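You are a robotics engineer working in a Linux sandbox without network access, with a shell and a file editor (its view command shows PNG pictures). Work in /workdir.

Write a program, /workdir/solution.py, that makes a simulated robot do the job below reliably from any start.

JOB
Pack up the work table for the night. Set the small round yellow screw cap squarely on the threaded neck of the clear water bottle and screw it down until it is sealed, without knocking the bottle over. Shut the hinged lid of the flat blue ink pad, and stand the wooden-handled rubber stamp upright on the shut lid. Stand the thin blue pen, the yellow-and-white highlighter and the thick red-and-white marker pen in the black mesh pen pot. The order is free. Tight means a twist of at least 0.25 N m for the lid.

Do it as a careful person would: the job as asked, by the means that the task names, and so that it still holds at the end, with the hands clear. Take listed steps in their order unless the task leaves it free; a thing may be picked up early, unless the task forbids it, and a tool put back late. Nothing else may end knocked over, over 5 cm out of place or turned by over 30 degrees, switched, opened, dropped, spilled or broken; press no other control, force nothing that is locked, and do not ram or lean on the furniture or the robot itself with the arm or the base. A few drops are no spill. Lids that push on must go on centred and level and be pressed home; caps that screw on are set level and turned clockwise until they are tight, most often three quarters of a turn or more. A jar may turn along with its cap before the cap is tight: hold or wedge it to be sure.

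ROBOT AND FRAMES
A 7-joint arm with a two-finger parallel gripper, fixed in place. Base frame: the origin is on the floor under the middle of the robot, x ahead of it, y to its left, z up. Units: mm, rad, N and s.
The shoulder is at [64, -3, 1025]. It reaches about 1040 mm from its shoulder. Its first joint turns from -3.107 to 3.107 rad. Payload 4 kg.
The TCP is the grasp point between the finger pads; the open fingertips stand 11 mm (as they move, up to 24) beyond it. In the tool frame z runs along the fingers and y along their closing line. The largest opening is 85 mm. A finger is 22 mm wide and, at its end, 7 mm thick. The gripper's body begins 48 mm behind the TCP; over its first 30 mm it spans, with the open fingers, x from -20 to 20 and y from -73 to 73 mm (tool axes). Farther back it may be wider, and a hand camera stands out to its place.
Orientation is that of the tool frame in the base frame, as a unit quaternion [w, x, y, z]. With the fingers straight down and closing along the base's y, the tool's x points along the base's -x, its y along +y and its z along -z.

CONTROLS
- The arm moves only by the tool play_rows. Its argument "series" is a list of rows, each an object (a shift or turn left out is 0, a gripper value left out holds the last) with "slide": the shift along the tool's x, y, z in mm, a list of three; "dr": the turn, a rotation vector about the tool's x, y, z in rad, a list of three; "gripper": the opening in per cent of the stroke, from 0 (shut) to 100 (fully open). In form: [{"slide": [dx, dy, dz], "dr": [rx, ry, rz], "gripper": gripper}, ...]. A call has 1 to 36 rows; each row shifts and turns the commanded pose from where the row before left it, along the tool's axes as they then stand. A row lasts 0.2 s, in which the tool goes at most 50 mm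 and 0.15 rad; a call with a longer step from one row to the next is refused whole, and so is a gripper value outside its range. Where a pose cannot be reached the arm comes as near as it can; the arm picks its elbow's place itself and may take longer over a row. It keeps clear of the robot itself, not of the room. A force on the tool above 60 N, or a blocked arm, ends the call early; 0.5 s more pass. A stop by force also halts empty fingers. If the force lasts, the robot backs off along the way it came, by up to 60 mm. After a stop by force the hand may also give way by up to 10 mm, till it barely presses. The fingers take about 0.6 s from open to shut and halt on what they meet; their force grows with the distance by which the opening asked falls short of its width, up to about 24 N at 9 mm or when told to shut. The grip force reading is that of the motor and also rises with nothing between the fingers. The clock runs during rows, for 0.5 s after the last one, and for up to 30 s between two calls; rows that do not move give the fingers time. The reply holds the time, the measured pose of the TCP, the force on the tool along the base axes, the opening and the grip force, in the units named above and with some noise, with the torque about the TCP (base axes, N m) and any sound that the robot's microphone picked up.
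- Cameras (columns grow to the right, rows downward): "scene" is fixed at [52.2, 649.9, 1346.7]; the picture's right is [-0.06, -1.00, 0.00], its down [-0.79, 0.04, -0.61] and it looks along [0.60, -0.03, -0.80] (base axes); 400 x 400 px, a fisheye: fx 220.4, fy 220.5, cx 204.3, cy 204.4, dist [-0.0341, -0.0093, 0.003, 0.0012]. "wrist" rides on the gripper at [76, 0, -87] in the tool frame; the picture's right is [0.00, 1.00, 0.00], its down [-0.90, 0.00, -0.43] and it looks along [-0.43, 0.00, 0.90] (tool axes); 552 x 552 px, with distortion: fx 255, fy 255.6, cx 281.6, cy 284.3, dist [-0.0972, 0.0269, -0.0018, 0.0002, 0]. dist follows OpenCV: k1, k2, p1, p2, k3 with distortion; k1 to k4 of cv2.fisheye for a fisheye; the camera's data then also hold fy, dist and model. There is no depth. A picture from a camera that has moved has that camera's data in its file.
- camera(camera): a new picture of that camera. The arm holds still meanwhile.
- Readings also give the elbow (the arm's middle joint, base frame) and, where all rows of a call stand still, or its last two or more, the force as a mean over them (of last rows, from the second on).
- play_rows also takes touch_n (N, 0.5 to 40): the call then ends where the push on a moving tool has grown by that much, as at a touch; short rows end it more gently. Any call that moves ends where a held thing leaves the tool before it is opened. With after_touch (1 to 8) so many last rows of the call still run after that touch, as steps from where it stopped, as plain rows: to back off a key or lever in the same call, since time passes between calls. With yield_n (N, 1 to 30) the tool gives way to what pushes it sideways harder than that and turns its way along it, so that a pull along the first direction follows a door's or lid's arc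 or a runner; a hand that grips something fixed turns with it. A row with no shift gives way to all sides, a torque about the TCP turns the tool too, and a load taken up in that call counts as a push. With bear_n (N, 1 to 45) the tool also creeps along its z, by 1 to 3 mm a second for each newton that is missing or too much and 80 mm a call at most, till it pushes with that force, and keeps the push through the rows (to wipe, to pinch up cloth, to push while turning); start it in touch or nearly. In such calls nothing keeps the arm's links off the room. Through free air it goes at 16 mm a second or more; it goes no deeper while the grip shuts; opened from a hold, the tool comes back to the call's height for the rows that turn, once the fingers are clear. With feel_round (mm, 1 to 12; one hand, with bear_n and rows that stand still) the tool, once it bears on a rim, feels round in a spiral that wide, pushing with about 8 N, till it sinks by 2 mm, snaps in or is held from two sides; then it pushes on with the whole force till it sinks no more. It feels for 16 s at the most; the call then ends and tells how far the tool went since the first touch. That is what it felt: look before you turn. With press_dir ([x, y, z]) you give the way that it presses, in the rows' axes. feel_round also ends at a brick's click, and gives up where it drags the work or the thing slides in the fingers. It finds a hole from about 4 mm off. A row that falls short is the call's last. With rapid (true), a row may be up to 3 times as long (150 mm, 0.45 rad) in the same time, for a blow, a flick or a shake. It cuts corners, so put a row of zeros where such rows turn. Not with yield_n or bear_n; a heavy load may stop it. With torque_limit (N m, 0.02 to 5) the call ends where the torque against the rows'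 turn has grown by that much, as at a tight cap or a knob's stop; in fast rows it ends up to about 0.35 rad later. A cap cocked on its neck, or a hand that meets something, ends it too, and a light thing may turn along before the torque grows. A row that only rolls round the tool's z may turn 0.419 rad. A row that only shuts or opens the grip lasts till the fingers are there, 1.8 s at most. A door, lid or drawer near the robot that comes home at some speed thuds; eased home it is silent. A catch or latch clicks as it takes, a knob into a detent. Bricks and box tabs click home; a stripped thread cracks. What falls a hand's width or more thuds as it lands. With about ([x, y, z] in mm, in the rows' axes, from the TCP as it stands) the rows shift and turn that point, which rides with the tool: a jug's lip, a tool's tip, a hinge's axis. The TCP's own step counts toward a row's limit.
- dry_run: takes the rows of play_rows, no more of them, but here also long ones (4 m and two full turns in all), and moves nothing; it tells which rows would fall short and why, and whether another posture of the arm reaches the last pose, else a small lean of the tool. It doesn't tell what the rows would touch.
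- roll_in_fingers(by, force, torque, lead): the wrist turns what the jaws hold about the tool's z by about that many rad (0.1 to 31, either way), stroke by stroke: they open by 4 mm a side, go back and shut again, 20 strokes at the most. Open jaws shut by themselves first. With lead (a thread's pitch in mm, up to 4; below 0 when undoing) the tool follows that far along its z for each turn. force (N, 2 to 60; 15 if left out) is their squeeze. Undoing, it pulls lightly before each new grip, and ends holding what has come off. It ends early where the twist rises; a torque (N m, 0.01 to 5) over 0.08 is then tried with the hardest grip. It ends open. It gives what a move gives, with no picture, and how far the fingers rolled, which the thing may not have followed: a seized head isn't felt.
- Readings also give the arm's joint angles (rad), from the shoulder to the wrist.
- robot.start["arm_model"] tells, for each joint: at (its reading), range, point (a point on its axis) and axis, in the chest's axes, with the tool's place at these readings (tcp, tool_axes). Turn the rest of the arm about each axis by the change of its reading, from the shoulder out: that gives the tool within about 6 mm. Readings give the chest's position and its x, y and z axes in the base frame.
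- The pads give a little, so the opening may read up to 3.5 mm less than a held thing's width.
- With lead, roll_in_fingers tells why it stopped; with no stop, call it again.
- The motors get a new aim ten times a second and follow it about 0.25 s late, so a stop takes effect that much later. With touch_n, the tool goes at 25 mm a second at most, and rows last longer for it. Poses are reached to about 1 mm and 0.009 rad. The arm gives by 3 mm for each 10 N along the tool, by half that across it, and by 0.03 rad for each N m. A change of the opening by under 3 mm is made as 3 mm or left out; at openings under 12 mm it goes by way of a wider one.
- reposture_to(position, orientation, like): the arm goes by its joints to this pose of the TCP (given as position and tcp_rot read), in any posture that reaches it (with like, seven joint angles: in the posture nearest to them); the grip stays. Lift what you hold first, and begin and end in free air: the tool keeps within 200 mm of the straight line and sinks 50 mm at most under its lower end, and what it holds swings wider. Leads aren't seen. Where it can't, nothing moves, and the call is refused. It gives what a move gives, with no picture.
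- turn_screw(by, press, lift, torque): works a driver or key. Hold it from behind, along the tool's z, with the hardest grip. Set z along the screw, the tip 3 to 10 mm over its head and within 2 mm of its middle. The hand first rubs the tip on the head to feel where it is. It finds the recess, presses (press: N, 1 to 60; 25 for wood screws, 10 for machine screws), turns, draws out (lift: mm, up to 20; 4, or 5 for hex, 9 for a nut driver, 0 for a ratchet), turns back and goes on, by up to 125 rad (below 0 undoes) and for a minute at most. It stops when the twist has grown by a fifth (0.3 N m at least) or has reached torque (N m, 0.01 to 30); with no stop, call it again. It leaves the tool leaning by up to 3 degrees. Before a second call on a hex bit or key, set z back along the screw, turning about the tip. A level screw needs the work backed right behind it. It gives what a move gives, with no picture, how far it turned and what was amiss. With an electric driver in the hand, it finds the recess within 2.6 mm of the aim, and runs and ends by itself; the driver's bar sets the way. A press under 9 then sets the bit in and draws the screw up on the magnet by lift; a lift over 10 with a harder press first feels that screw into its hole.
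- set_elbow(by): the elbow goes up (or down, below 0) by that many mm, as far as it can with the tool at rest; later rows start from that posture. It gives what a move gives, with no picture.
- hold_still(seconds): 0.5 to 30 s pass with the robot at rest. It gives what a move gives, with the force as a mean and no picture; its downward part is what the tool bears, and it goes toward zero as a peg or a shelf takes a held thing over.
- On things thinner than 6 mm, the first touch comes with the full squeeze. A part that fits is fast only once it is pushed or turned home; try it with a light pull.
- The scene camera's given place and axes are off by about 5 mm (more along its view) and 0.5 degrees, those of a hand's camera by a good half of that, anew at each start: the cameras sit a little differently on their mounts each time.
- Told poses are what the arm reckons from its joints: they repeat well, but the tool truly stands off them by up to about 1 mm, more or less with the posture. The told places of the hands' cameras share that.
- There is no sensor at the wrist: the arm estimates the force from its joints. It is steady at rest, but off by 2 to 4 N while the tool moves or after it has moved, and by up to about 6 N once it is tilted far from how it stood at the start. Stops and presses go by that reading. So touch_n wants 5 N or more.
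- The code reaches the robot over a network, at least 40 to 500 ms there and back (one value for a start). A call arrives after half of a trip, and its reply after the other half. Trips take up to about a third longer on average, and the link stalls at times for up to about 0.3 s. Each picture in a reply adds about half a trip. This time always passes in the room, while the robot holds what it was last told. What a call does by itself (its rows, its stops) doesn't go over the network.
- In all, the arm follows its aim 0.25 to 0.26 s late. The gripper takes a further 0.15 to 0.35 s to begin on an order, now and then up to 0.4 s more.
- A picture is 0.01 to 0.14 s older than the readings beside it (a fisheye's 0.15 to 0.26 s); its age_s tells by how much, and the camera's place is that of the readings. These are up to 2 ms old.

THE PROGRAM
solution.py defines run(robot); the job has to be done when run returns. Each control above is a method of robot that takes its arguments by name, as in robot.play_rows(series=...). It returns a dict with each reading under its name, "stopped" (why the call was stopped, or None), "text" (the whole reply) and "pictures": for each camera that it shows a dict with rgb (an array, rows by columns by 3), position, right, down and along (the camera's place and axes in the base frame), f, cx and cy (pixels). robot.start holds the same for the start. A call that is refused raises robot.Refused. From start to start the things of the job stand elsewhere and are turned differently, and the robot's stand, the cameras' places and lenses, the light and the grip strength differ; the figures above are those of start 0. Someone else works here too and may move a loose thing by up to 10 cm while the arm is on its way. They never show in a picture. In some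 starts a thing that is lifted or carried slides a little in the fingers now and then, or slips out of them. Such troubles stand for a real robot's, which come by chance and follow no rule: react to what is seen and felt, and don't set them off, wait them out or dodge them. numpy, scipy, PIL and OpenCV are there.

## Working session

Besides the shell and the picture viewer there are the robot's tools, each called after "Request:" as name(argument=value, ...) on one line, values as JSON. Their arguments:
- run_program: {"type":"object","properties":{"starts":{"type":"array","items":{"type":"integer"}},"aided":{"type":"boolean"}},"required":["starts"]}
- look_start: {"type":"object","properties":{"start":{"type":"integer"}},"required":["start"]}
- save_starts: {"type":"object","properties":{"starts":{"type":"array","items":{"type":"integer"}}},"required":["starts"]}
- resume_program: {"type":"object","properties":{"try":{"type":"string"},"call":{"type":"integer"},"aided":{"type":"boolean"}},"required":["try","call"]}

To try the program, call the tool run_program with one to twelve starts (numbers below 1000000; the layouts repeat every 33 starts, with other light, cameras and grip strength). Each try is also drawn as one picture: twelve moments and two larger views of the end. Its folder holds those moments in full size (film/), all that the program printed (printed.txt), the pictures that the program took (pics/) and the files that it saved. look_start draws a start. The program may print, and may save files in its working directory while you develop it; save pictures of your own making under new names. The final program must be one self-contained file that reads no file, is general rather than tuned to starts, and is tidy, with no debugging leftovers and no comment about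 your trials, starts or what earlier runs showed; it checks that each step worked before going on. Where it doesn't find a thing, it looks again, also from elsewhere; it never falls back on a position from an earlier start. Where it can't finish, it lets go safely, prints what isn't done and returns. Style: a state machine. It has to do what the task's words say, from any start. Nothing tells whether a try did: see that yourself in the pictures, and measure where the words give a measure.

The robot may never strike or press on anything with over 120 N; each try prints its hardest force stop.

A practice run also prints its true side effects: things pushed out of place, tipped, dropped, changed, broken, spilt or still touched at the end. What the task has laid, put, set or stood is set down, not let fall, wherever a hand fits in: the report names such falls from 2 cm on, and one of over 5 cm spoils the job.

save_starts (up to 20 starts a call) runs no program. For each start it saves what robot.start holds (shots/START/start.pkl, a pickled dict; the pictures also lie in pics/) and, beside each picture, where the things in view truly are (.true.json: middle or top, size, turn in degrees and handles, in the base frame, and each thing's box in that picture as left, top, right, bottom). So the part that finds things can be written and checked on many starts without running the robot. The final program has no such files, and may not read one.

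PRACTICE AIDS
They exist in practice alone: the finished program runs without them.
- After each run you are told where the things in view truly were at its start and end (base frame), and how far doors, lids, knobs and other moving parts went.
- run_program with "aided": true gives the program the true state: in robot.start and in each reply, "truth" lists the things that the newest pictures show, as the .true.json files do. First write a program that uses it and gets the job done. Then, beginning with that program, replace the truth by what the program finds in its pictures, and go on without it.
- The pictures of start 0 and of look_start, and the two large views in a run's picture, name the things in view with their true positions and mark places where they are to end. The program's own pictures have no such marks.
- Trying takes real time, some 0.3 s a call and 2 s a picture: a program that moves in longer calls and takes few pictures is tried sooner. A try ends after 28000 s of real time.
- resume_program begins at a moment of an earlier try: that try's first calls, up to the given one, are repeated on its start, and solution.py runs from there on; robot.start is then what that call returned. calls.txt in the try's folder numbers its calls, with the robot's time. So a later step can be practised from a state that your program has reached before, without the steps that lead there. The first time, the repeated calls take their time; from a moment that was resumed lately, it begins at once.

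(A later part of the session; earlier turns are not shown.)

```bash
cd /workdir && cat src/80_job.py | head -420
```

```text
# ---------------------------------------------------------------------------- ways to handle the things

PEN_GRIPS = (114.0, 102.0, 85.0, 65.0, 45.0, 25.0)
FLIP_TILT = 0.95
NUDGE = 75.0


def grasps(seen):
    """Ways to grip a loose thing as it rests: each a cost, and poses of the hand that all hold it alike."""
    form, origin, axis = seen.form, seen.pose.p, seen.pose.R[:, 2]
    tip = fingertip(form.width)
    if form is STAMP:
        for tilt in (0.0, 0.25, 0.45, 0.65, 0.85, -0.4):
            yield 3.0 * abs(tilt), [Pose.putting((0.0, 0.0, 6.0), origin, aimed(heading, tilt)) for heading in HEADINGS]
    elif form in (CAP, OPEN_CAP):
        for tilt in (0.0, 0.25, 0.4, 0.55, 0.7, FLIP_TILT, -0.3, -0.55):
            inset = FINGER_HALF_WIDTH * max(1.0 - abs(tilt) / 0.7, 0.1)
            point = ((inset - FINGER_HALF_WIDTH) * np.sign(tilt), 0.0, tip)
            place = at_height(origin, seen.support + 1.5 + inset * math.sin(abs(tilt)))
            yield 8.0 * abs(tilt) + 4.0 * (tilt < 0.0), [Pose.putting(point, place, aimed(heading, tilt))
                                                         for heading in HEADINGS]
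    elif form is CAP_ON_EDGE:
        for side, tilt in itertools.product((1.0, -1.0), (FLIP_TILT, 0.0, 0.45, -0.45)):
            point = (6.0, 0.0, tip) if tilt == FLIP_TILT else (0.0, 0.0, tip - 8.0)
            yield 4.0 - 3.0 * side - tilt, [Pose.putting(point, origin - 2.0 * side * axis,
                                                         aimed(bearing(-side * axis), tilt))]
    elif form in PENS:
        for grip, end, tilt in itertools.product(PEN_GRIPS, (-1.0, 1.0), (0.0, 0.3, 0.45, 0.6, 0.85, -0.4)):
            if end * axis[2] < 0.4:
                cost = (PEN_GRIPS[0] - grip) / 6.0 + 0.5 * ((end > 0) != (form is THIN_PEN)) + 3.0 * abs(tilt - 0.45)
                place = origin + (form.radius - grip) * end * axis - (form.rest - 1.0) * UP
                yield cost, [Pose.putting((-FINGER_HALF_WIDTH * np.sign(tilt), 0.0, tip), place,
                                          aimed(bearing(end * axis), tilt))]
    else:
        for side, tilt in itertools.product((1.0, -1.0), (-0.65, -0.45, -0.25, 0.0, 0.45, 0.65, 0.85, 1.0)):
            depth = (form.rest - 1.5 - FINGER_HALF_WIDTH * abs(math.sin(tilt))) / math.cos(tilt)
            yield 2.0 * abs(tilt + 0.6 if side > 0 else tilt - 0.85) + (side < 0), [
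                Pose.putting((0.0, 0.0, tip - depth), origin, aimed(bearing(side * axis), tilt))]


def pick_path(grasp):
    return [grasp.backed(110.0), grasp.raised(28.0), grasp, grasp.raised(30.0), grasp.raised(30.0).backed(60.0)]


def centring_paths(grasp, cap):
    """Paths that first grip the cap at right angles to the grasp that lifts it, leaning alike or from above."""
    above = Pose.putting((0.0, 0.0, fingertip(CAP.width)), cap - 5.0 * UP, aimed(bearing(grasp.R[:, 0])))
    for along, side in itertools.product((grasp, above), (-1.0, 1.0)):
        across, half = (along.swung(side * share * math.pi * UP, cap) for share in (0.5, 0.25))
        yield [*pick_path(across)[:3], half, along, *pick_path(grasp)[2:]]


def stroke(middle, about, span):
    """The poses of one clockwise stroke about an upright axis, with middle halfway through."""
    return [middle.swung(-angle * UP, about) for angle in np.linspace(-span / 2, span / 2, 3 + int(span / 0.7))]


def looks_at_neck(neck, R):
    """Three poses over the neck that differ by quarter turns about the hand's axis; the last has orientation R."""
    look = Pose.putting((0.0, 0.0, 92.0), neck, R)
    return [look.swung(share * math.pi * R[:, 2], look.p) for share in (1.0, 0.5, 0.0)]


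def lid_ways(scene):
    """Come down behind the lid with shut fingers, and follow it round its hinge; press a fallen lid in its middle."""
    seen = scene.known[PAD]
    opened, lever = (seen.lid, 58.0) if seen.form is PAD and seen.lid > 0.3 else (0.0, LID_REACH / 2)
    tip = box((-FINGER_HALF_WIDTH, FINGER_HALF_WIDTH), (-7.5, 7.5), (fingertip(0.0) - 12.0, fingertip(0.0)))
    back = seen.pose.carrying(lid_pose(min(opened, math.pi / 2))).R[:, 2]
    plans = []
    for quarter, tilt in itertools.product(np.arange(0.0, 4.0, 0.5), (0.0, -0.25, 0.25, -0.5, 0.5, 0.7)):
        heading = seen.heading + quarter * math.pi / 2
        R, arc = aimed(heading, tilt), []
        for angle in np.linspace(opened, 0.0, 2 + int(5.0 * opened)):
            lid = seen.pose.carrying(lid_pose(angle))
            pose = Pose.putting((0.0, 0.0, fingertip(0.0)), lid.to_base((0.0, -lever, 0.0)), R)
            arc.append(pose.shifted((LID_THICKNESS - lid.to_tool(pose.to_base(tip))[:, 2].min()) * lid.R[:, 2]))
        over_lid = max(R[:, 2] @ back, 0.0)
        behind = arc[0].shifted((16.0 + 25.0 * over_lid) * back)
        look = Pose.putting(HAND_CAMERA, seen.pose.p + 250.0 * UP - 150.0 * math.tan(tilt) * level(heading), R)
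        plans.append(Plan([look, behind.raised(45.0), behind, *arc], 2.0 * abs(tilt) + 4.0 * over_lid + quarter % 1.0))
    return plans


def stamp_ways(scene, hold):
    """Look at the pad past the stamp, then come down on its middle."""
    plans, tilt = [], np.clip(hold.numbers[2], -0.3, 0.3)
    for heading in HEADINGS:
        stand = hold.setting(scene.place(PAD, PAD_HEIGHT + STAMP.rest), heading)
        camera = scene.place(PAD) - 290.0 * aimed(heading, tilt + 0.1)[:, 2]
        look = Pose.putting(HAND_CAMERA, camera, aimed(heading, tilt))
        above = stand.raised(30.0)
        plans.append(Plan([look, look.towards(above, 0.5), above, stand, stand.backed(70.0)]))
    return plans


def pen_standing(scene, hold, heading):
    """The hand's pose with the pen on the middle of the pot's floor, and how far the fingers are then too low."""
    middle = hold.setting(scene.place(POT, POT_FLOOR + hold.form.radius), heading, (0.0, math.pi))
    return middle, max(scene.table + POT_RIM + 4.0 - lowest_tip(middle, hold.form.width), 0.0)


def pen_ways(scene, hold):
    """Lower the pen into a free part of the pot, the fingers staying above its rim; fill it from the far side."""
    fingers, plans = np.vstack([finger_balls(hold.form.width + opened) for opened in (0.0, 12.0)]), []
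    spots = np.array([share * (POT_INSIDE - hold.form.width / 2 - 9.0) * level(angle)
                      for share in (0.5, 1.0) for angle in HEADINGS])

    def crowding(balls, scale):
        gaps = np.linalg.norm((spots[:, None] + balls[:, :3])[..., None, :2] - scene.in_pot, axis=3) - balls[:, 3:]
        return np.exp(-gaps.min(axis=(1, 2), initial=40.0) / scale)

    for heading in HEADINGS:
        middle, short = pen_standing(scene, hold, heading)
        if short > 12.0:
            return []
        hand = np.column_stack([middle.to_base(fingers[:, :3]) - scene.place(POT), fingers[:, 3]])
        costs = (6.0 * crowding(np.array([(0.0, 0.0, 0.0, hold.form.width / 2)]), 4.0)
                 + 3.0 * crowding(hand[hand[:, 2] - hand[:, 3] < PEN_TOPS], 4.0) - 0.02 * spots @ middle.R[:, 2])
        spot = spots[np.argmin(costs)]
        stand = middle.shifted(spot + short * UP)
        above = stand.raised(150.0)
        for side in (-1.0, 1.0):
            look = above.swung(-math.copysign(0.55, above.R[2, 0]) * above.R[:, 1], above.p)
            look = look.shifted(75.0 * side * above.R[:, 1])
            plans.append(Plan([look, above, stand.raised(75.0), stand, stand.backed(60.0)],
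                              min(costs.min(), 10.0), (heading, spot)))
    return plans


def cap_ways(scene, hold):
    """Look at the neck from two sides, then come down on it and turn as far as the arm can."""
    seat, plans = scene.place(BOTTLE, CAP_SEAT + CAP.rest), []
    for heading, span in itertools.product(HEADINGS, (3.8, 1.8, 0.8)):
        poses = stroke(hold.setting(seat, heading), seat, span)
        plans.append(Plan([*looks_at_neck(scene.place(BOTTLE, BOTTLE.rest), poses[0].R), poses[0].raised(25.0), *poses],
                          1.0 / span, span))
    return plans


def likeliest_seat(misses, doubt):
    """Where to try the cap next, from where it should sit, after it met the rim at these offsets.

    If it has not slid in the fingers as supposed, it should sit at the offset doubt.
    """
    step, clearance = 0.2, 0.8
    offsets = np.dstack(np.meshgrid(*[np.arange(-5.0, 5.1, step)] * 2, [0.0]))

    def distances(offset):
        return np.linalg.norm((offsets - offset)[..., :2], axis=2)

    belief = np.exp(-distances(0.0)) + 0.4 * bool(misses) * np.exp(-distances(doubt))
    for miss in misses:
        belief *= 1.0 - 0.9 * np.exp(-(distances(miss) / clearance) ** 4)
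    return offsets.reshape(-1, 3)[np.argmax(gaussian_filter(belief, 0.55 / step))]


def palm_ways(scene):
    """Press on the cap with the palm, flat or, at arm's length, with its edge; then turn."""
    top, plans = scene.place(BOTTLE, SEALED_TOP), []
    tilts_and_spans = ((0.0, 2.0), (0.0, 0.9), (0.3, 0.9), (0.45, 0.9), (0.6, 0.9))
    for heading, (tilt, span) in itertools.product(HEADINGS, tilts_and_spans):
        if DEV.get("tilt", tilt) != tilt: continue  #DEV
        point = PALM - (PALM_HALF_WIDTH * (tilt > 0.0), 0.0, 0.0)
        poses = stroke(Pose.putting(point, top, aimed(heading, tilt)), top, span)
        plans.append(Plan([*looks_at_neck(top, poses[0].R), poses[0].raised(15.0), *poses],
                          8.0 * tilt + 2.0 / span, (point, span)))
    return plans


def table_ways(scene, hold, form):
    """Set the thing down in this form, where it was taken or where a loose thing lay at first.

    If its form stays the same, the aim is a handier place: another one, with much room round it.
    A thing that lies has to end turned so that its best grasp can be reached.
    """
    plans, from_table = [], hold.origin[2] < scene.table + hold.form.rest + 4.0
    places = [place for place in scene.free_places if all(apart(place, lost) > 100.0 for lost in scene.lost.values())]
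    for place in places + ([hold.origin] if from_table else []):
        cost = apart(place, hold.origin) / 100.0
        if form is hold.form:
            room = min(gap([(*place[:2], 0.0)], scene.posts()), 200.0)
            cost = 20.0 + 5.0 * (cost < 0.4) - room / 100.0 + scene.planner.random.uniform(0.0, 1.0)
        for heading in HEADINGS:
            stand = hold.setting(at_height(place, scene.table + form.rest), heading, (form.pitch, -form.pitch))
            short = max(scene.table + 1.0 - lowest_tip(stand, form.width), 0.0)
            stand = stand.raised(short)
            if short < 8.0:
                plans.append(Plan([stand.raised(35.0), stand, stand.raised(35.0).backed(50.0)], cost, form))
    if form.headings > 1:
        picks = []
        for i, plan in enumerate(plans):
            _, best = min(grasps(hold.left_at(plan.poses[1], form, scene.table)), key=lambda group: group[0])
            picks.append(Plan(pick_path(best[0]), detail=i))
        handy = {pick.detail for pick in scene.planner.rank(picks, form.width + 21.0, scene.posts(), least_room=10.0)}
        plans = [replace(plan, cost=plan.cost + 8.0 * (i not in handy)) for i, plan in enumerate(plans)]
    return plans


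def righting_ways(scene, hold):
    """Set a thing that has fallen over down a quarter turn nearer to upright."""
    return table_ways(scene, hold, RIGHTED[hold.form]) if hold.form in RIGHTED else []


def nudge_ways(scene, thing):
    """Push a thing that cannot be gripped where it lies towards a place with more room, with the shut fingers."""
    seen, others = scene.known[thing], scene.posts([thing])
    own, plans = np.array(seen.form.posts_at(seen.pose)), []
    tip = fingertip(0.0)
    for direction, point in itertools.product(HEADINGS, own[[0, -1]] * 0.5 + own.mean(0) * 0.5):
        ahead = level(direction)
        gaps = [gap(own[:, :3] + distance * ahead, others) for distance in np.linspace(0.0, NUDGE, 8)]
        if min(gaps) < min(gaps[0], 15.0) - 3.0:
            continue
        behind = at_height(point, seen.support + 3.0)
        while gap([(*behind[:2], 17.0)], own) < 0.0:
            behind -= 3.0 * ahead
        end = seen.pose.p + NUDGE * ahead
        cost = (min(apart(end, place) for place in scene.free_places) - min(gaps[-1], 100.0)
                + 2.0 * max(apart(end, scene.shoulder) - 560.0, 0.0)
                + 3.0 * max(scene.planner.front - end[0], 0.0)) / 25.0
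        for heading, tilt in itertools.product(HEADINGS, (0.0, -0.3, 0.3, -0.55, 0.55, 0.85)):
            start = Pose.putting((-FINGER_HALF_WIDTH * np.sign(tilt), 0.0, tip), behind, aimed(heading, tilt))
            stop = start.shifted(NUDGE * ahead)
            poses = [start.backed(110.0), start.raised(45.0), start, start.towards(stop, 0.5), stop, stop.backed(60.0)]
            plans.append(Plan(poses, cost + 2.0 * abs(tilt) + abs(math.cos(heading - direction))))
    return plans


# ---------------------------------------------------------------------------- the job

TASKS = {PAD: "shutting the ink pad", STAMP: "standing the stamp on the pad",
         **{pen: f"standing the {pen.name} in the pot" for pen in PENS}, CAP: "sealing the bottle"}
GOALS = {PAD: PAD, CAP: BOTTLE, STAMP: PAD, **dict.fromkeys(PENS, POT)}
TRIES = 12
TIGHT = 0.25
PALM_FORCE = 48.0
THREAD_PITCH, THREAD_TURN = 4.0, 1.5 * math.pi
SEAT_TRIES = 28


class Job:
    """The state machine. Each state is a method that does one step, checks it and returns the next state.

    survey -> choose -> shut_lid
                     -> pick -> set_cap -> screw_cap -> tighten_cap
                             -> set_stamp, stand_pen, or put_down (to turn it over or to grip it better)
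                             -> nudge (where it cannot be gripped)
                     -> search (for a thing that is not where it was), recheck (when a task keeps failing)
                     -> review, when nothing is left to do
    Each branch leads back to choose; a Trouble in any state leads there by way of recover.
    """

    def __init__(self, robot):
        self.scene = Scene(robot)
        self.arm = self.scene.arm
        self.task = None
        self.retry = None
        self.done = set()
        self.failures = dict.fromkeys([None, *TASKS], 0)
        self.rechecks = dict.fromkeys(TASKS, 0)
        self.forms = {PAD: PAD, BOTTLE: BOTTLE, POT: POT}
        self.screwed = 0.0
        self.span = 0.0

    def run(self):
        state = self.survey
        while state:
            say("==", state.__name__, self.task.name if self.task else "")  #DEV
            try:
                state = state()
            except Trouble as trouble:
                print(f"Trouble with {TASKS.get(self.task, 'looking round')}: {trouble}.")
                say("TROUBLE", trouble)  #DEV
                self.failures[self.task] += 1
                state = self.recover if self.failures[self.task] < TRIES + 3 else None
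                if DEV.get("stop"): return  #DEV
        self.let_go()
        for task, words in TASKS.items():
            if task.name not in DEV.get("tasks", [task.name]): continue  #DEV
            if task not in self.done:
                print(f"Not done: {words}.")

    # ---- choosing what to do

    def survey(self):
        scene = self.scene
        views = scene.survey()
        for thing in (BOTTLE, POT, *TASKS):
            scene.accept(thing, search([thing], views, scene.table, WORK_MIDDLE, WORK_REACH))
        scene.free_places = [seen.pose.p for thing, seen in scene.known.items() if thing.width]
        if not scene.free_places:
            raise Trouble("none of the loose things is to be seen")
        scene.clutter.note_views(views, scene.table, scene.posts())
        scene.planner.front = min(seen.x for seen in scene.known.values()) + 20.0
        return self.choose

    def choose(self):
        scene = self.scene
        if not scene.free_places:
            return self.survey if self.failures[None] < 3 else None
        if self.task and self.task not in self.done and self.failures[self.task] // 3 > self.rechecks[self.task]:
            return self.recheck
        tasks = [task for task in TASKS if task not in self.done and self.failures[task] < TRIES
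                 and (task is not STAMP or PAD in self.done)]
        tasks = [task for task in tasks if task.name in DEV.get("tasks", [task.name])]  #DEV
        if not tasks:
            self.task = None
            return self.review if self.failures[None] < 3 else None
        self.task = min(tasks, key=lambda task: self.failures[task] // 3)
        if self.missing():
            return self.search
        if self.task is PAD:
            return self.shut_lid
        return self.tighten_cap if self.task is CAP and self.forms[BOTTLE] is CAPPED_BOTTLE else self.pick

    def needed(self):
        """The things whose places have to be known for the task."""
        if self.task is CAP and self.forms[BOTTLE] is CAPPED_BOTTLE:
            return [BOTTLE]
        return list(dict.fromkeys([GOALS[self.task], self.task]))

    def missing(self):
        return [thing for thing in self.needed() if thing not in self.scene.known]

    def possible_forms(self, thing):
        settled = thing is POT or thing is PAD and PAD in self.done
        return [self.forms[thing]] if settled else FORMS.get(thing, [thing])

    def change_form(self, thing, form):
        self.forms[thing] = form
        self.scene.known[thing] = replace(self.scene.known[thing], form=form)

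    def note_form(self, thing):
        if thing in self.forms:
            self.forms[thing] = self.scene.known[thing].form

    def search(self):
        scene, thing = self.scene, self.missing()[0]
        if thing in PENS and thing in scene.lost and apart(scene.lost[thing], scene.place(POT)) < 100.0:
            if thing in scene.look_into_pot():
                return self.finish_task
        if not scene.locate(thing, self.possible_forms(thing)):
            if thing is CAP:
                scene.lose(BOTTLE, scene.place(BOTTLE))
            raise Trouble(f"the {thing.name} is not to be seen")
        self.note_form(thing)
        return self.choose

    def recheck(self):
        """Look closely at the things of a task that keeps failing: they may not be as they seemed."""
        scene = self.scene
        self.rechecks[self.task] = self.failures[self.task] // 3
        for thing in self.needed():
            forms = self.possible_forms(thing)
            if thing in scene.known and not scene.inspect(thing, forms, scene.known[thing]):
                scene.lose(thing, scene.place(thing))
            if thing in scene.known or scene.locate(thing, forms):
                self.note_form(thing)
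        return self.choose

    def finish_task(self):
        self.done.add(self.task)
        return self.choose

    def review(self):
        """Look once more at all that was done, and take up again what does not hold."""
        scene = self.scene
        if CAP in self.done and not scene.track(BOTTLE, scene.look_round(scene.place(BOTTLE, SEALED_TOP), 220.0)):
            scene.lose(BOTTLE, scene.place(BOTTLE))
            return self.take_up_again([CAP])
        if STAMP in self.done and not self.stamp_stands():
            return self.take_up_again([STAMP])
        pens = self.done.intersection(PENS)
        if pens and POT not in scene.known and not scene.locate(POT, self.possible_forms(POT)):
            raise Trouble("the pen pot is not to be seen")
        absent = pens and pens - scene.look_into_pot()
        for pen in absent:
            scene.lose(pen, scene.place(POT))
        return self.take_up_again(absent) if absent else None

    def take_up_again(self, tasks):
        for task in tasks:
            self.done.remove(task)
            self.failures[task] += 1
        return self.choose

    def recover(self):
        """Get the hand clear. What is still held gets one more try and is then put down; what has slipped is lost."""
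        arm, scene = self.arm, self.scene
        arm.carrying = False
        if scene.hold:
            arm.rest(1.0)
            arm.carrying = arm.width > EMPTY
            if not arm.carrying:
                scene.lose(self.task, arm.pose.to_base(scene.hold.pose.p))
                scene.hold = None
        elif arm.opening == 0.0 and arm.width > EMPTY:
            arm.open_to(min(arm.width + 16.0, STROKE))
        in_pot = self.task in PENS and scene.hold and POT in scene.known and apart(arm.pose.p, scene.place(POT)) < 70.0
        rise = scene.table + (280.0 if in_pot or self.near_bottle() else 110.0) - arm.pose.p[2]
        if rise > 0.0:
            arm.withdraw(rise * UP)
        if not scene.hold:
            return self.choose
        retry, self.retry = self.retry, self.put_down
        return retry if GOALS[self.task] in scene.known else self.put_down

    def near_bottle(self):
        return BOTTLE in self.scene.known and apart(self.arm.pose.p, self.scene.place(BOTTLE)) < 50.0

    def let_go(self):
        """Should a thing still be held at the end, lower it onto whatever is below and let go."""
        arm = self.arm
        if self.scene.hold:
            arm.carrying = False
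            arm.feel_to(arm.aim.raised(self.scene.table - arm.aim.p[2]), step=5.0)
            arm.open_to(self.scene.hold.form.width + 20.0)
            arm.withdraw(100.0 * UP)
```

```bash
cd /workdir && sed -n 420,760p src/80_job.py
```

```text
    # ---- picking up and setting down

    def deliveries(self, form):
        """For a thing held in this form: how to plan the next step, what that is meant to touch, and its state."""
        righting = (righting_ways, [], self.put_down)
        if self.task is CAP:
            return [(cap_ways, [BOTTLE], self.set_cap)] if form is CAP else [righting]
        if self.task is STAMP:
            return [(stamp_ways, [PAD], self.set_stamp), righting]
        return [(pen_ways, [POT], self.stand_pen)]

    def touched(self):
        """What the fingers need not keep off when they go for the thing: itself, and the pad if it lies on that."""
        raised = self.scene.known[self.task].support > self.scene.table + 10.0
        return [self.task, PAD] if raised and PAD in self.done else [self.task]

    def pick_ways(self):
        """Grasps that suit the next step as well. Failing those, any grasp, to move the thing to a better place."""
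        scene, seen = self.scene, self.scene.known[self.task]
        plans, best = [], np.inf
        for cost, poses in sorted(grasps(seen), key=lambda group: group[0]):
            if best < cost + 2.0:
                break
            if not scene.rank([Plan(pick_path(grasp)) for grasp in poses], self.touched()):
                continue
            plans += [Plan(pick_path(grasp), cost + 30.0, self.put_down) for grasp in poses]
            hold = Hold(seen, poses[0])
            for choice, (ways, goal, state) in enumerate(self.deliveries(seen.form)):
                onward = scene.rank(ways(scene, hold), [self.task, *goal], hold)
                if onward:
                    paths = [path for grasp in poses for path in centring_paths(grasp, seen.pose.p)] \
                        if seen.form is CAP else map(pick_path, poses)
                    direct = [Plan(path, cost + onward[0].cost + 4.0 * choice, state) for path in paths]
                    best = min([best] + [plan.cost for plan in scene.rank(direct, self.touched())[:1]])
                    plans += direct
        return plans

    def pick(self):
        arm, scene, thing = self.arm, self.scene, self.task
        arm.open_to(thing.width + 21.0)
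        try:
            plan = scene.approach(thing, self.pick_ways, self.touched())
        except NoWay:
            return self.nudge
        rise = self.come_down(plan.poses[2])
        *poses, lifted, away = (pose.raised(rise) for pose in plan.poses[2:])
        if len(poses) > 1:
            self.centre_cap(poses)
        else:
            self.grip()
        scene.hold, arm.carrying, self.retry = Hold(scene.known.pop(thing), arm.pose), True, plan.detail
        scene.photograph()
        arm.move(lifted, 10.0)
        arm.move(away)
        return plan.detail

    def come_down(self, grasp):
        """Lower the open fingers round the thing, and return how much higher than planned they have to stay.

        Where they are to end close over what the thing lies on, they touch that first, to learn its height.
        """
        arm, scene = self.arm, self.scene
        support = scene.known[self.task].support
        low = lowest_tip(grasp, self.task.width) < support + 4.0
        goal = grasp.raised(support - lowest_tip(grasp, arm.opening)) if low else grasp
        arm.move_exactly(grasp.raised(28.0))
        scene.confirm(self.task)
        touched = (arm.feel_to(goal.raised(7.0), force=7.0, step=5.0)
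                   or arm.feel_to(goal.raised(-16.0 if low else 0.0), step=1.5))
        rise = arm.pose.p[2] - goal.p[2]
        say("came down", touched, rise, arm.force)  #DEV
        if rise > 5.0:
            scene.lose(self.task, goal.p)
            scene.clutter.note_touch(arm.pose.to_base(finger_balls(arm.opening)[:4, :3]))
            raise Trouble("a finger came down on something")
        if touched and low and abs(support - scene.table) < 0.1:
            scene.note_table(support + rise)
        elif touched and not low:
            rise += 3.0
        arm.move_exactly(grasp.raised(rise))
        return rise

    def grip(self):
        self.arm.shut()
        say("grip", self.arm.width, self.arm.force)  #DEV
        if not -4.5 < self.arm.width - self.task.width < 3.5:
            self.scene.lose(self.task, self.arm.pose.p)
            raise Trouble("the fingers did not close on it squarely")

    def centre_cap(self, poses):
        """Grip the cap twice, at right angles, so that it ends centred in the hand both ways."""
        arm, scene = self.arm, self.scene
        self.grip()
        first = arm.pose
        arm.open_to(CAP.width + 18.0)
        for pose in poses[1:]:
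            arm.move(pose)
        arm.move_exactly(poses[-1])
        self.grip()
        lines = np.array([first.R[:, 1], arm.pose.R[:, 1], UP])
        x, y, _ = np.linalg.solve(lines, np.sum(lines * [first.p, arm.pose.p, scene.known[CAP].pose.p], axis=1))
        scene.known[CAP] = replace(scene.known[CAP], x=x, y=y)

    def lower(self, stand, slack):
        """Lower the held thing until it touches, which has to be within slack of the pose stand."""
        arm = self.arm
        touched = arm.feel_to(stand.raised(8.0), step=5.0) or arm.feel_to(stand.raised(-20.0), step=1.5)
        say("lowered", touched, arm.pose.p - stand.p, arm.force)  #DEV
        if not touched or abs(arm.pose.p[2] - stand.p[2]) > slack:
            raise Trouble("it did not touch down where it should")

    def release(self, away):
        """Let go of what stands on its support, and draw the hand away by this shift."""
        arm, scene = self.arm, self.scene
        scene.lose(self.task, arm.pose.to_base(scene.hold.pose.p))
        opening, scene.hold = scene.hold.form.width + 14.0, None
        arm.open_to(opening)
        arm.withdraw(away)

    def put_down(self):
        """Set the held thing on the table, nearer to upright if that can be done, to take it up again from there."""
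        arm, scene, hold = self.arm, self.scene, self.scene.hold
        plan = scene.go(righting_ways(scene, hold) + table_ways(scene, hold, hold.form))
        self.lower(plan.poses[1], 20.0)
        left = hold.left_at(arm.pose, plan.detail, scene.table)
        self.release(40.0 * UP)
        scene.known[self.task] = left
        self.failures[self.task] += plan.detail is hold.form
        return self.choose

    def nudge(self):
        """Push the thing to where it can be gripped, and look for it there."""
        arm, scene, thing = self.arm, self.scene, self.task
        arm.shut()
        _, above, start, _, stop, _ = scene.go(nudge_ways(scene, thing), self.touched()).poses
        arm.move(above)
        place = scene.place(thing)
        scene.lose(thing, place)
        if not arm.feel_to(start.raised(-20.0), step=2.0) or arm.pose.p[2] > start.p[2] + 3.0:
            raise Trouble("the fingers do not get down beside it")
        arm.withdraw(3.5 * UP, 2.0)
        arm.feel_to(arm.aim.shifted(stop.p - start.p), force=10.0, step=4.0)
        scene.lose(thing, place + arm.pose.p - start.p)
        arm.withdraw(0.1 * (start.p - stop.p))
        arm.withdraw(-60.0 * start.R[:, 2])
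        self.failures[thing] += 1
        return self.choose

    # ---- the ink pad and the stamp

    def shut_lid(self):
        arm, scene = self.arm, self.scene
        arm.shut()
        _, above, behind, *arc = scene.approach(PAD, lambda: lid_ways(scene), without=[PAD]).poses
        arm.move(above)
        if arm.feel_to(behind, force=7.0, step=5.0):
            raise Trouble("the fingers came down on something")
        scene.confirm(PAD)
        arm.clicked = False
        arm.play([step for a, b in zip([behind, *arc], arc[:-1]) for step in (a.towards(b, 0.5), b)], touch_n=15.0)
        arm.feel_to(arc[-1].raised(-8.0), step=2.0)
        for force in (20.0, 42.0):
            arm.bear(force, [arm.aim] * 8)
            say("lid pressed", arm.force, lowest_tip(arm.pose, 0.0) - scene.table, arm.clicked)  #DEV
            if arm.clicked:
                break
        height = lowest_tip(arm.pose, 0.0) - scene.table
        arm.withdraw(50.0 * UP)
        self.change_form(PAD, SHUT_PAD)
        if abs(height - PAD_HEIGHT) > 6.0 or not scene.track(PAD, [scene.overlook(scene.place(PAD), 260.0)]):
            scene.lose(PAD, scene.place(PAD))
            raise Trouble("the lid is not shut")
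        return self.finish_task

    def set_stamp(self):
        arm, scene = self.arm, self.scene
        *_, above, stand, _ = scene.approach(PAD, lambda: stamp_ways(scene, scene.hold), without=[PAD]).poses
        arm.move_exactly(above)
        scene.confirm(PAD)
        self.lower(stand, 10.0)
        self.release(-70.0 * stand.R[:, 2])
        self.change_form(PAD, STAMPED_PAD)
        if not self.stamp_stands():
            raise Trouble("the stamp does not stand on the lid")
        return self.finish_task

    def stamp_stands(self):
        """Look whether the stamp stands upright near the middle of the shut lid."""
        scene = self.scene
        views = scene.look_round(scene.place(PAD, 40.0), 250.0)
        scene.lose(STAMP, scene.place(PAD))
        if not scene.track(PAD, views):
            scene.lose(PAD, scene.place(PAD))
            return False
        return scene.accept(STAMP, search([STAMP], views, scene.table + PAD_HEIGHT, scene.place(PAD), 15.0))

    # ---- the pens

    def stand_pen(self):
        arm, scene = self.arm, self.scene
        plan = scene.approach(POT, lambda: pen_ways(scene, scene.hold), without=[POT])
        heading, spot = plan.detail
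        arm.move(plan.poses[1])
        scene.photograph()
        middle, short = pen_standing(scene, scene.hold, heading)
        stand = middle.shifted(spot + short * UP)
        if short > 15.0 or stand.off(plan.poses[3])[1] > 0.25:
            raise Trouble("the pen has slid in the fingers")
        say("spot", spot, stand.R[:, 2], len(scene.in_pot))  #DEV
        arm.move(stand.raised(150.0))
        scene.in_pot = np.vstack([scene.in_pot, spot[:2]])
        self.lower(stand, 15.0)
        scene.confirm(POT, 18.0)
        self.release(-60.0 * stand.R[:, 2])
        self.change_form(POT, FILLED_POT)
        if self.task not in scene.look_into_pot():
            raise Trouble("the pen is not seen in the pot")
        return self.finish_task

    # ---- the cap

    def twisting(self, start, point, course):
        """Rows that turn the hand clockwise about a point of it and press that point down.

        The course lists (angle from start, force). Each row leads the hand by as much as the arm gives under
        that force, so that nothing pushes the bottle sideways.
        """
        shift, bend = self.scene.planner.kinematics.give(self.arm.q, point)
        turned_to = [(start.swung(-angle * UP, start.to_base(point)), force) for angle, force in course]
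        return [Pose(pose.p - force * shift, turn(-force * bend) @ pose.R) for pose, force in turned_to]

    def set_cap(self):
        """Feel for the height of the neck's rim; then lower the cap on the neck, until it sinks past that height."""
        arm, scene = self.arm, self.scene
        plan = scene.approach(BOTTLE, lambda: cap_ways(scene, scene.hold), without=[BOTTLE])
        scene.pinpoint(BOTTLE, plan.poses[:3])
        heading, self.span = bearing(plan.poses[4].R[:, 0]), plan.detail
        neck = scene.place(BOTTLE, NECK_TOP + CAP.rest)
        aside = scene.hold.setting(neck + 4.0 * level(heading + math.pi / 2), heading)
        arm.move(aside.raised(20.0))
        scene.photograph()
        self.lower(aside, 12.0)
        doubt = -aside.R @ scene.hold.note_touch(arm.pose.p[2] - aside.p[2])
        rim, misses = scene.hold.setting(neck, heading), []
        rim = rim.raised(arm.pose.p[2] - rim.p[2])
        while len(misses) < SEAT_TRIES:
            arm.withdraw(4.0 * UP, 3.0)
            arm.move_exactly(rim.raised(4.0).shifted(likeliest_seat(misses, doubt)), 5.0, within=0.6)
            touched = arm.feel_to(arm.aim.raised(-26.0), step=1.2)
            say("cap set", touched, arm.pose.p - rim.p, arm.force, rel_yaw(self))  #DEV
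            if not touched:
                break
            if arm.pose.p[2] < rim.p[2] - 4.2:
                x, y, _ = arm.pose.to_base(scene.hold.pose.p)
                scene.known[BOTTLE] = replace(scene.known[BOTTLE], x=x, y=y)
                return self.screw_cap
            misses.append(arm.pose.p - rim.p)
        raise Trouble("the cap does not sit on the neck")

    def screw_cap(self):
        """Start the cap on its thread with the fingers."""
        arm, scene = self.arm, self.scene
        start, point = arm.pose, scene.hold.pose.p
        course = [(0.0, 5.0), (0.0, 10.0)] + [(angle, 10.0) for angle in np.arange(0.0, self.span, 0.08)]
        rows = self.twisting(start, point, course + [(course[-1][0], force) for force in (5.0, 0.0)])
        arm.play([row.raised(-THREAD_PITCH * min(i * 0.08, self.span) / (2 * math.pi)) for i, row in enumerate(rows)])
        say("stroke", self.span, arm.pose.to_base(point) - scene.place(BOTTLE, CAP.rest), arm.force, rel_yaw(self))  #DEV
        self.screwed = self.span
        self.change_form(BOTTLE, CAPPED_BOTTLE)
        self.release(-60.0 * arm.pose.R[:, 2])
        return self.tighten_cap

    def tighten_cap(self):
        """Turn the cap with the palm, pressing so hard that the table holds the bottle until the cap is tight."""
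        arm, scene = self.arm, self.scene
        arm.open_to(STROKE)
        plan = scene.approach(BOTTLE, lambda: palm_ways(scene), without=[BOTTLE])
        correction = scene.pinpoint(BOTTLE, plan.poses[:3])
        (point, span), look, twists = plan.detail, plan.poses[2], []
        top = scene.place(BOTTLE, SEALED_TOP)
        for _ in range(math.ceil((max(THREAD_TURN - self.screwed, 0.0) + 5.5) / span)):
            twists += self.palm_stroke(Pose.putting(point, top, look.R), point, span)
            self.screwed += span
            arm.move(look)
            arm.rest()
            if not scene.track(BOTTLE, [scene.photograph()]):
                scene.lose(BOTTLE, top)
                raise Trouble("the cap is not seen on the bottle")
            top = scene.place(BOTTLE, SEALED_TOP) + correction
            say("twist", np.mean(twists[-12:]) if twists else 0, len(twists), top, rel_yaw(self))  #DEV
            if self.screwed > THREAD_TURN + 1.5 and len(twists) >= 12 and np.mean(twists[-12:]) > TIGHT:
                print(f"The cap is tight: it holds a twist of {np.mean(twists[-12:]):.2f} N m.")
                return self.finish_task
        self.failures[CAP] += TRIES // 3
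        raise Trouble("the twist on the cap stays too low")

    def palm_stroke(self, start, point, span):
        """One stroke of the palm, ending over where it began. Return the twists felt in its last part.

        At arm's length the full force can be kept only while the hand moves; the twist is felt at a lesser one,
        and the table's hold on the bottle is in proportion to the force.
        """
        arm = self.arm
        arm.move(start.backed(70.0))
        if arm.feel_to(start.raised(12.0), force=7.0, step=5.0):
            raise Trouble("a finger came down on something")
        arm.move_exactly(start.raised(12.0))
        arm.rest()
        idle = arm.twist(point)
        if not arm.feel_to(arm.aim.raised(-32.0), step=1.5) or abs(arm.pose.p[2] - start.p[2] + 2.0) > 7.0:
            raise Trouble("the palm does not meet the cap as it should")
        start = start.raised(arm.pose.p[2] - start.p[2])
        steady = min(PALM_FORCE, GREATEST_LAG / np.linalg.norm(self.scene.planner.kinematics.give(arm.q, point)[0]))
        full = max(steady, PALM_FORCE - 5.0)
        stops, twists = np.linspace(0.7 * span, 0.97 * span, round(3.0 * span)), []
        course = [*np.linspace((0.0, 0.0), (0.15 * span, steady), 11)[1:]]
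        for angle in np.linspace(0.15 * span, stops[0], 1 + round(5.5 * span))[1:]:
            course.append((angle, full if 0.3 * span < angle < stops[0] else (full + steady) / 2))
        course.append((stops[0] + 0.03, steady))
        for part in [course] + [[(angle, steady)] for angle in stops[1:]]:
            if arm.play(self.twisting(start, point, part)):
                break
            twists.append((arm.twist(point) - idle) * full / steady)
        else:
            say("palm", steady, arm.force, arm.pose.to_base(point) - start.to_base(point), idle, np.array(twists))  #DEV
            arm.play(self.twisting(start, point, np.linspace((stops[-1], steady), (span, 0.0), 9)[1:]))
        arm.withdraw(12.0 * UP, 5.0)
        arm.move(start.raised(12.0))
        arm.move(start.backed(60.0))
        return twists


def run(robot):
    Job(robot).run()
```

```bash
cd /workdir && cat dev/t_stamp.py dev/par.sh dev/e10.py dev/x.py; cat src/30_planner.py
```

```text
import sys; sys.path.insert(0,'dev')
from t_all import *
import os
rng=np.random.default_rng(1)
kind=sys.argv[1]
for n in map(int,sys.argv[2:]):
  res=[]
  for form in {'stamp':(S.LYING_STAMP,S.STAMP_ON_END),'cap':(S.CAP,S.OPEN_CAP,S.CAP_ON_EDGE),'pen':S.PENS}[kind]:
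    j=job_for(n); sc=j.scene; out=[]; j.change_form(S.PAD,S.SHUT_PAD); sc.planner.front=min(k.x for k in sc.known.values())+20
    j.task=thing={'stamp':S.STAMP,'cap':S.CAP,'pen':form}[kind]
    if thing not in sc.known: continue
    a,b=sc.place(thing),sc.place(S.GOALS[thing]); sc.known.pop(thing)
    if kind!='stamp': sc.known[S.STAMP]=S.Sighting(S.STAMP,*sc.place(S.PAD)[:2],795.5); sc.in_pot=np.zeros((1,2))+15
    if kind=='cap':
        for p in S.PENS: sc.known.pop(p,None)
    for _ in range(1000):
        p=a+rng.uniform(0,1)*(b-a)+rng.normal(0,50,3); seen=S.Sighting(form,p[0],p[1],780.,rng.uniform(0,6.28) if form.headings>1 else 0)
        if min(S.apart(o,q)-q[2]-o[2] for q in sc.posts() for o in form.posts_at(seen.pose))>1 and (not os.environ.get("NEAR") or S.gap(form.posts_at(seen.pose),[q for q in sc.posts() if q[3]>860])<20): break
    sc.known[thing]=seen; near=min((S.apart(o,q)-q[2]-o[2],t.name[:6]) for t in (S.BOTTLE,S.POT,S.PAD) for q in sc.known[t].form.posts_at(sc.known[t].pose) for o in form.posts_at(seen.pose))
    for i in range(10):
        sc.arm.width=thing.width+21
        plan=step(j,'pick',j.pick_ways,[thing],out)
        if not plan:
            sc.arm.width=0.; plan=step(j,'nudge',lambda:S.nudge_ways(sc,thing),[thing],out)
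            if not plan: res.append('NUDGEFAIL(%.0f %s)'%near); break
            d=(plan.poses[4].p-plan.poses[2].p)*.85; k=sc.known[thing]; sc.known[thing]=replace(k,x=k.x+d[0],y=k.y+d[1]); res.append("nudge%d"%np.linalg.norm(d)); continue
        hold=sc.hold=S.Hold(sc.known.pop(thing),plan.poses[-3]); sc.arm.width=thing.width
        if plan.detail!=j.put_down:
            ways,touched,_=j.deliveries(hold.form)[0]
            p2=step(j,'set',lambda:ways(sc,hold),touched,out); res.append('ok(%.2f)'%hold.numbers[2] if p2 else 'SETFAIL'); break
        p2=step(j,'down',lambda:S.righting_ways(sc,hold)+S.table_ways(sc,hold,hold.form),[],out)
        if not p2: res.append('DOWNFAIL'); break
        x,y,_=p2.poses[1].to_base(hold.pose.p); res.append('same' if p2.detail is hold.form else 'turn')
        sc.known[thing]=hold.left_at(p2.poses[1],p2.detail,780.); sc.hold=None
    res.append('|')
  print(n,' '.join(res),flush=True)
#!/bin/bash
python3 "$@" $(seq 0 2 32) > /tmp/a.txt & python3 "$@" $(seq 1 2 32) > /tmp/b.txt; wait; cat /tmp/a.txt /tmp/b.txt | sort -n
DEV["rel"]=1
def dropper(name):
    old = getattr(Job, name)
    def state(self):
        scene, arm, hold = self.scene, self.arm, self.scene.hold
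        rng = DEV.setdefault("rng", np.random.default_rng(int(abs(scene.mount[3]) * 1e3)))
        done = DEV.setdefault("dropped", set())
        if self.task not in done:
            done.add(self.task)
            if self.task is CAP or rng.random() < 0.6:
                near = [GOALS[self.task], BOTTLE, POT][rng.integers(3)] if self.task is not CAP else [BOTTLE, BOTTLE, POT][rng.integers(3)]
                r = rng.uniform(45.0, 75.0) if self.task is CAP else rng.uniform(30.0, 90.0)
                place = scene.place(near) + r * level(rng.uniform(0, 6.28))
                place[0] = max(place[0], scene.planner.front + 30)
                plans = [Plan([hold.setting(place + (hold.form.rest + h) * UP, heading, (hold.form.pitch,))], h / 10.0) for heading in HEADINGS for h in (40, 70, 100, 140, 180, 220, 260)]
                plan = scene.go(plans)
                say("DROP", self.task.name, "near", near.name, place, "r", r, "h", plan.poses[0].p[2] - scene.table)
                arm.open_to(hold.form.width + 12.0); arm.rest(1.5); arm.withdraw(-40.0 * arm.pose.R[:, 2]); arm.shut()
                raise Trouble("dropped on purpose")
        return old(self)
    state.__name__ = name
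    setattr(Job, name, state)
for name in ("set_cap", "set_stamp", "stand_pen"): dropper(name)
DEV["rel"]=1
# ---------------------------------------------------------------------------- keeping clear

CLUTTER_HEIGHT = 35.0
UNSEEN_HEIGHT = 320.0
POSSIBLE_SHIFT = 100.0
SWIVELS = (0.0, -0.7, 0.7)
NO_LOAD = np.zeros((0, 4))


def finger_balls(width):
    """Balls (x, y, z, radius in tool axes) that cover the fingers and their links."""
    tip, half = fingertip(width), width / 2
    one = [(-6, half + 4, tip - 5, 5.5), (6, half + 4, tip - 5, 5.5), (0, half + 5, tip - 18, 11),
           (0, half + 12, tip - 38, 15), (0, half / 2 + 33, -45, 18), (0, 52, -68, 20)]
    return np.array([(x, side * y, z, r) for x, y, z, r in one for side in (-1, 1)])


BODY_BALLS = np.array([(0, 0, -72, 26), (0, 0, -105, 44), (0, 0, -145, 58), (0, 0, -190, 52),
                       (0, 0, -235, 48), (0, 0, -275, 48), (0, 0, -310, 52), (52, 0, -100, 18),
                       (80, -22, -98, 20), (80, 0, -98, 20), (80, 22, -98, 20)], float)


@dataclass
class Plan:
    """A way of doing a step: the poses to go through in straight lines, and the posture to begin in."""
    poses: list
    cost: float = 0.0
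    detail: object = None
    posture: np.ndarray = None
    room: float = 0.0


class Planner:
    """Chooses postures and joint-space routes that keep the arm off the things on the table."""

    def __init__(self, kinematics, table):
        self.kinematics = kinematics
        self.table = table
        self.front, self.fence = 0.0, 820.0
        self.random = np.random.default_rng(0)

    def balls(self, q, width, load):
        """The balls of the fingers and their load, then those of the hand's body and the forearm."""
        tcp, tool, joints, _ = self.kinematics.forward(q)
        hand = np.vstack([finger_balls(width), load, BODY_BALLS])
        centres = tcp[:, None] + hand[:, :3] @ np.swapaxes(tool, 1, 2)
        shares = np.array([0.2, 0.4, 0.6, 0.8, 1.0])[:, None]
        forearm = joints[:, None, 5] + shares * (joints[:, None, 3] - joints[:, None, 5])
        return np.hstack([centres, forearm]), np.r_[hand[:, 3], [50.0] * 5], len(hand) - len(BODY_BALLS)

    def room(self, q, width, load, posts, travelling=False):
        """The least gap, in each posture, to the upright cylinders in posts (x, y, radius, top).

        Low clutter counts too; the fingers may come down among it, except while travelling.
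        Towards the fence, behind all of the job's things, there may be tall clutter.
        """
        centres, radii, fingers = self.balls(q, width, load)
        gaps = centres[..., 2] - radii - self.table - CLUTTER_HEIGHT
        if not travelling:
            gaps[:, :fingers] = np.inf
        gaps[:, fingers:] += 0.0 if travelling else 10.0
        gaps = np.minimum(gaps, np.maximum((self.fence - centres[..., 0] - radii) / 3.0,
                                           centres[..., 2] - radii - self.table - UNSEEN_HEIGHT))
        for x, y, radius, top in posts:
            beside = np.hypot(centres[..., 0] - x, centres[..., 1] - y) - radius
            above = centres[..., 2] - top
            outside = np.hypot(np.maximum(beside, 0.0), np.maximum(above, 0.0))
            gaps = np.minimum(gaps, outside + np.minimum(np.maximum(beside, above), 0.0) - radii)
        return gaps.min(1)

    def rank(self, plans, width, posts, load=NO_LOAD, q_now=None, least_room=4.0):
        """The plans that can be carried out, with their postures, the best first. A load should stay over the table."""
        if not plans:
            return []
        swivel = np.tile(SWIVELS, len(plans))
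        which = np.repeat(np.arange(len(plans)), len(SWIVELS))
        length = max(len(plan.poses) for plan in plans)
        paths = [plan.poses + plan.poses[-1:] * (length - len(plan.poses)) for plan in plans]
        p = np.array([[pose.p for pose in path] for path in paths])
        R = np.array([[pose.R for pose in path] for path in paths])
        first, good = self.kinematics.postures(p[which, 0], R[which, 0], swivel)
        q, room, strain = first, np.full(len(first), np.inf), np.zeros(len(first))
        for i in range(length):
            which, first, q, room, strain = (part[good] for part in (which, first, q, room, strain))
            if not len(q):
                return []
            q, good = self.kinematics.solve(p[which, i], R[which, i], q, 4)
            room = np.minimum(room, self.room(q, width, load, posts))
            good &= (room > least_room) & (q[:, 5] > 0.3)
            near_limit = np.maximum(np.abs(q) - self.kinematics.limits[:, 1] + 0.45, 0.0).sum(1)
            near_singular = np.maximum(0.6 - q[:, [3, 5]], 0.0).sum(1)
            strain = np.maximum(strain, 3.0 * near_limit + 2.0 * near_singular)
        cost = strain + 0.5 * np.abs(first[:, 2]) + 4.0 * np.exp(-room / 15.0)
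        if len(load):
            cost += np.maximum(self.front - p[which, :, 0].min(1), 0.0) / 30.0
        if q_now is not None:
            cost += 0.25 * np.abs(first - q_now).max(1)
        ranked = [replace(plans[which[i]], cost=plans[which[i]].cost + cost[i], posture=first[i], room=room[i])
                  for i in np.flatnonzero(good)]
        return sorted(ranked, key=lambda plan: plan.cost)

    def lifted(self, q, by):
        """A posture like q with the hand higher, drawn in as far as the arm's reach demands."""
        pose = self.kinematics.pose(q)
        inward = np.outer(np.arange(0.0, 201.0, 40.0), -level(bearing(pose.p)))
        count = len(inward)
        found, good = self.kinematics.solve(pose.p + by * UP + inward, np.tile(pose.R, (count, 1, 1)),
                                            np.tile(q, (count, 1)), 12, keep_elbow=True)
        good &= self.regular(found)
        return found[np.argmax(good)] if good.any() else None

    def way_out(self, q, width, load, posts):
        """The straight shift, up or back along the hand, that leads from a tight place to the most room."""
        pose = self.kinematics.pose(q)
        shifts = np.array([up * UP - back * pose.R[:, 2] for up in (0.0, 30.0, 60.0) for back in (0.0, 30.0, 60.0)])
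        found, rooms = np.tile(q, (len(shifts), 1)), []
        for share in (0.0, 0.3, 0.6, 1.0):
            found, good = self.kinematics.solve(pose.p + share * shifts, np.tile(pose.R, (len(shifts), 1, 1)), found, 6)
            rooms.append(np.where(good, self.room(found, width, load, posts, travelling=True), -np.inf))
        return shifts[np.argmax(np.where(np.min(rooms, 0) > rooms[0] - 1.0, np.minimum(rooms[-1], 40.0), -np.inf))]

    @staticmethod
    def regular(q):
        """Whether the elbow and the wrist are bent enough for the arm to find each posture."""
        return (q[:, 3] > 0.45) & (q[:, 5] > 0.5)

    @staticmethod
    def between(first, second, step=0.03):
        return np.linspace(first, second, 2 + int(np.abs(second - first).max() / step))

    def route_cost(self, stops, width, load, posts, margin):
        """Time on the way, plus a price for passing low where a thing may have been moved to."""
        q = np.vstack([self.between(a, b) for a, b in zip(stops, stops[1:])])
        posts = [post for post in posts if post[3] > self.table + CLUTTER_HEIGHT]
        room = self.room(q, width, load, posts, travelling=True)
        walked = np.r_[0.0, np.cumsum(np.abs(np.diff(q, axis=0)).max(1))]
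        wanted = np.minimum(margin, np.minimum(room[0] - 3.0 + 40.0 * walked,
                                               room[-1] - 3.0 + 40.0 * (walked[-1] - walked)))
        if (room < wanted).any():
            return np.inf
        widened = [(x, y, radius + POSSIBLE_SHIFT, top) for x, y, radius, top in posts]
        exposed = np.clip(1.0 - self.room(q, width, load, widened, travelling=True) / 15.0, 0.0, 4.0)
        path = np.linalg.norm(np.diff(self.kinematics.forward(q)[0], axis=0), axis=1)
        return walked[-1] + 0.15 * len(stops) + 0.004 * (exposed[1:] * path).sum()

    def route(self, start, goal, width, load, posts, direct=True):
        """The postures to stop at on a free way from start to goal, each a short hop from the last; or None."""
        rises = [[[]] + [[q] for q in (self.lifted(end, by) for by in (90.0, 180.0, 270.0)) if q is not None]
                 for end in (start, goal)]
        ways = [[start, *up, *down, goal] for up, down in itertools.product(*rises) if direct]
        for margin in (30.0, 30.0, 20.0, 12.0):
            costs = [self.route_cost(stops, width, load, posts, margin) for stops in ways]
            if min(costs, default=np.inf) < np.inf:
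                stops = ways[int(np.argmin(costs))]
                return [q for a, b in zip(stops, stops[1:]) for q in self.hops(a, b)]
            ways = [[start, *rises[0][self.random.integers(len(rises[0]))], self.detour(start, goal),
                     *rises[1][self.random.integers(len(rises[1]))], goal] for _ in range(40)]
        return None

    def detour(self, start, goal):
        """A random posture between two others, with the arm drawn up."""
        q = start + self.random.uniform(0.2, 0.8) * (goal - start) + self.random.normal(0.0, 0.2, 7)
        q[1], q[3] = self.random.uniform(-0.1, 0.4), self.random.uniform(0.9, 1.7)
        q[5] = max(q[5], 0.7)
        return np.clip(q, self.kinematics.limits[:, 0] + 0.15, self.kinematics.limits[:, 1] - 0.15)

    def hops(self, start, goal):
        """Split a joint move until the TCP stays near a straight line in each part, as the arm requires."""
        path = self.kinematics.forward(self.between(start, goal, 0.1))[0]
        bulge = np.linalg.norm(path - np.linspace(path[0], path[-1], len(path)), axis=1).max()
        if bulge < 120.0 and path[:, 2].min() > min(path[0, 2], path[-1, 2]) - 25.0:
            return [goal]
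        middles = start + np.outer((0.5, 0.4, 0.6, 0.3, 0.7, 0.2, 0.8), goal - start)
        middle = middles[np.argmax(self.regular(middles))]
        return self.hops(start, middle) + self.hops(middle, goal)
```

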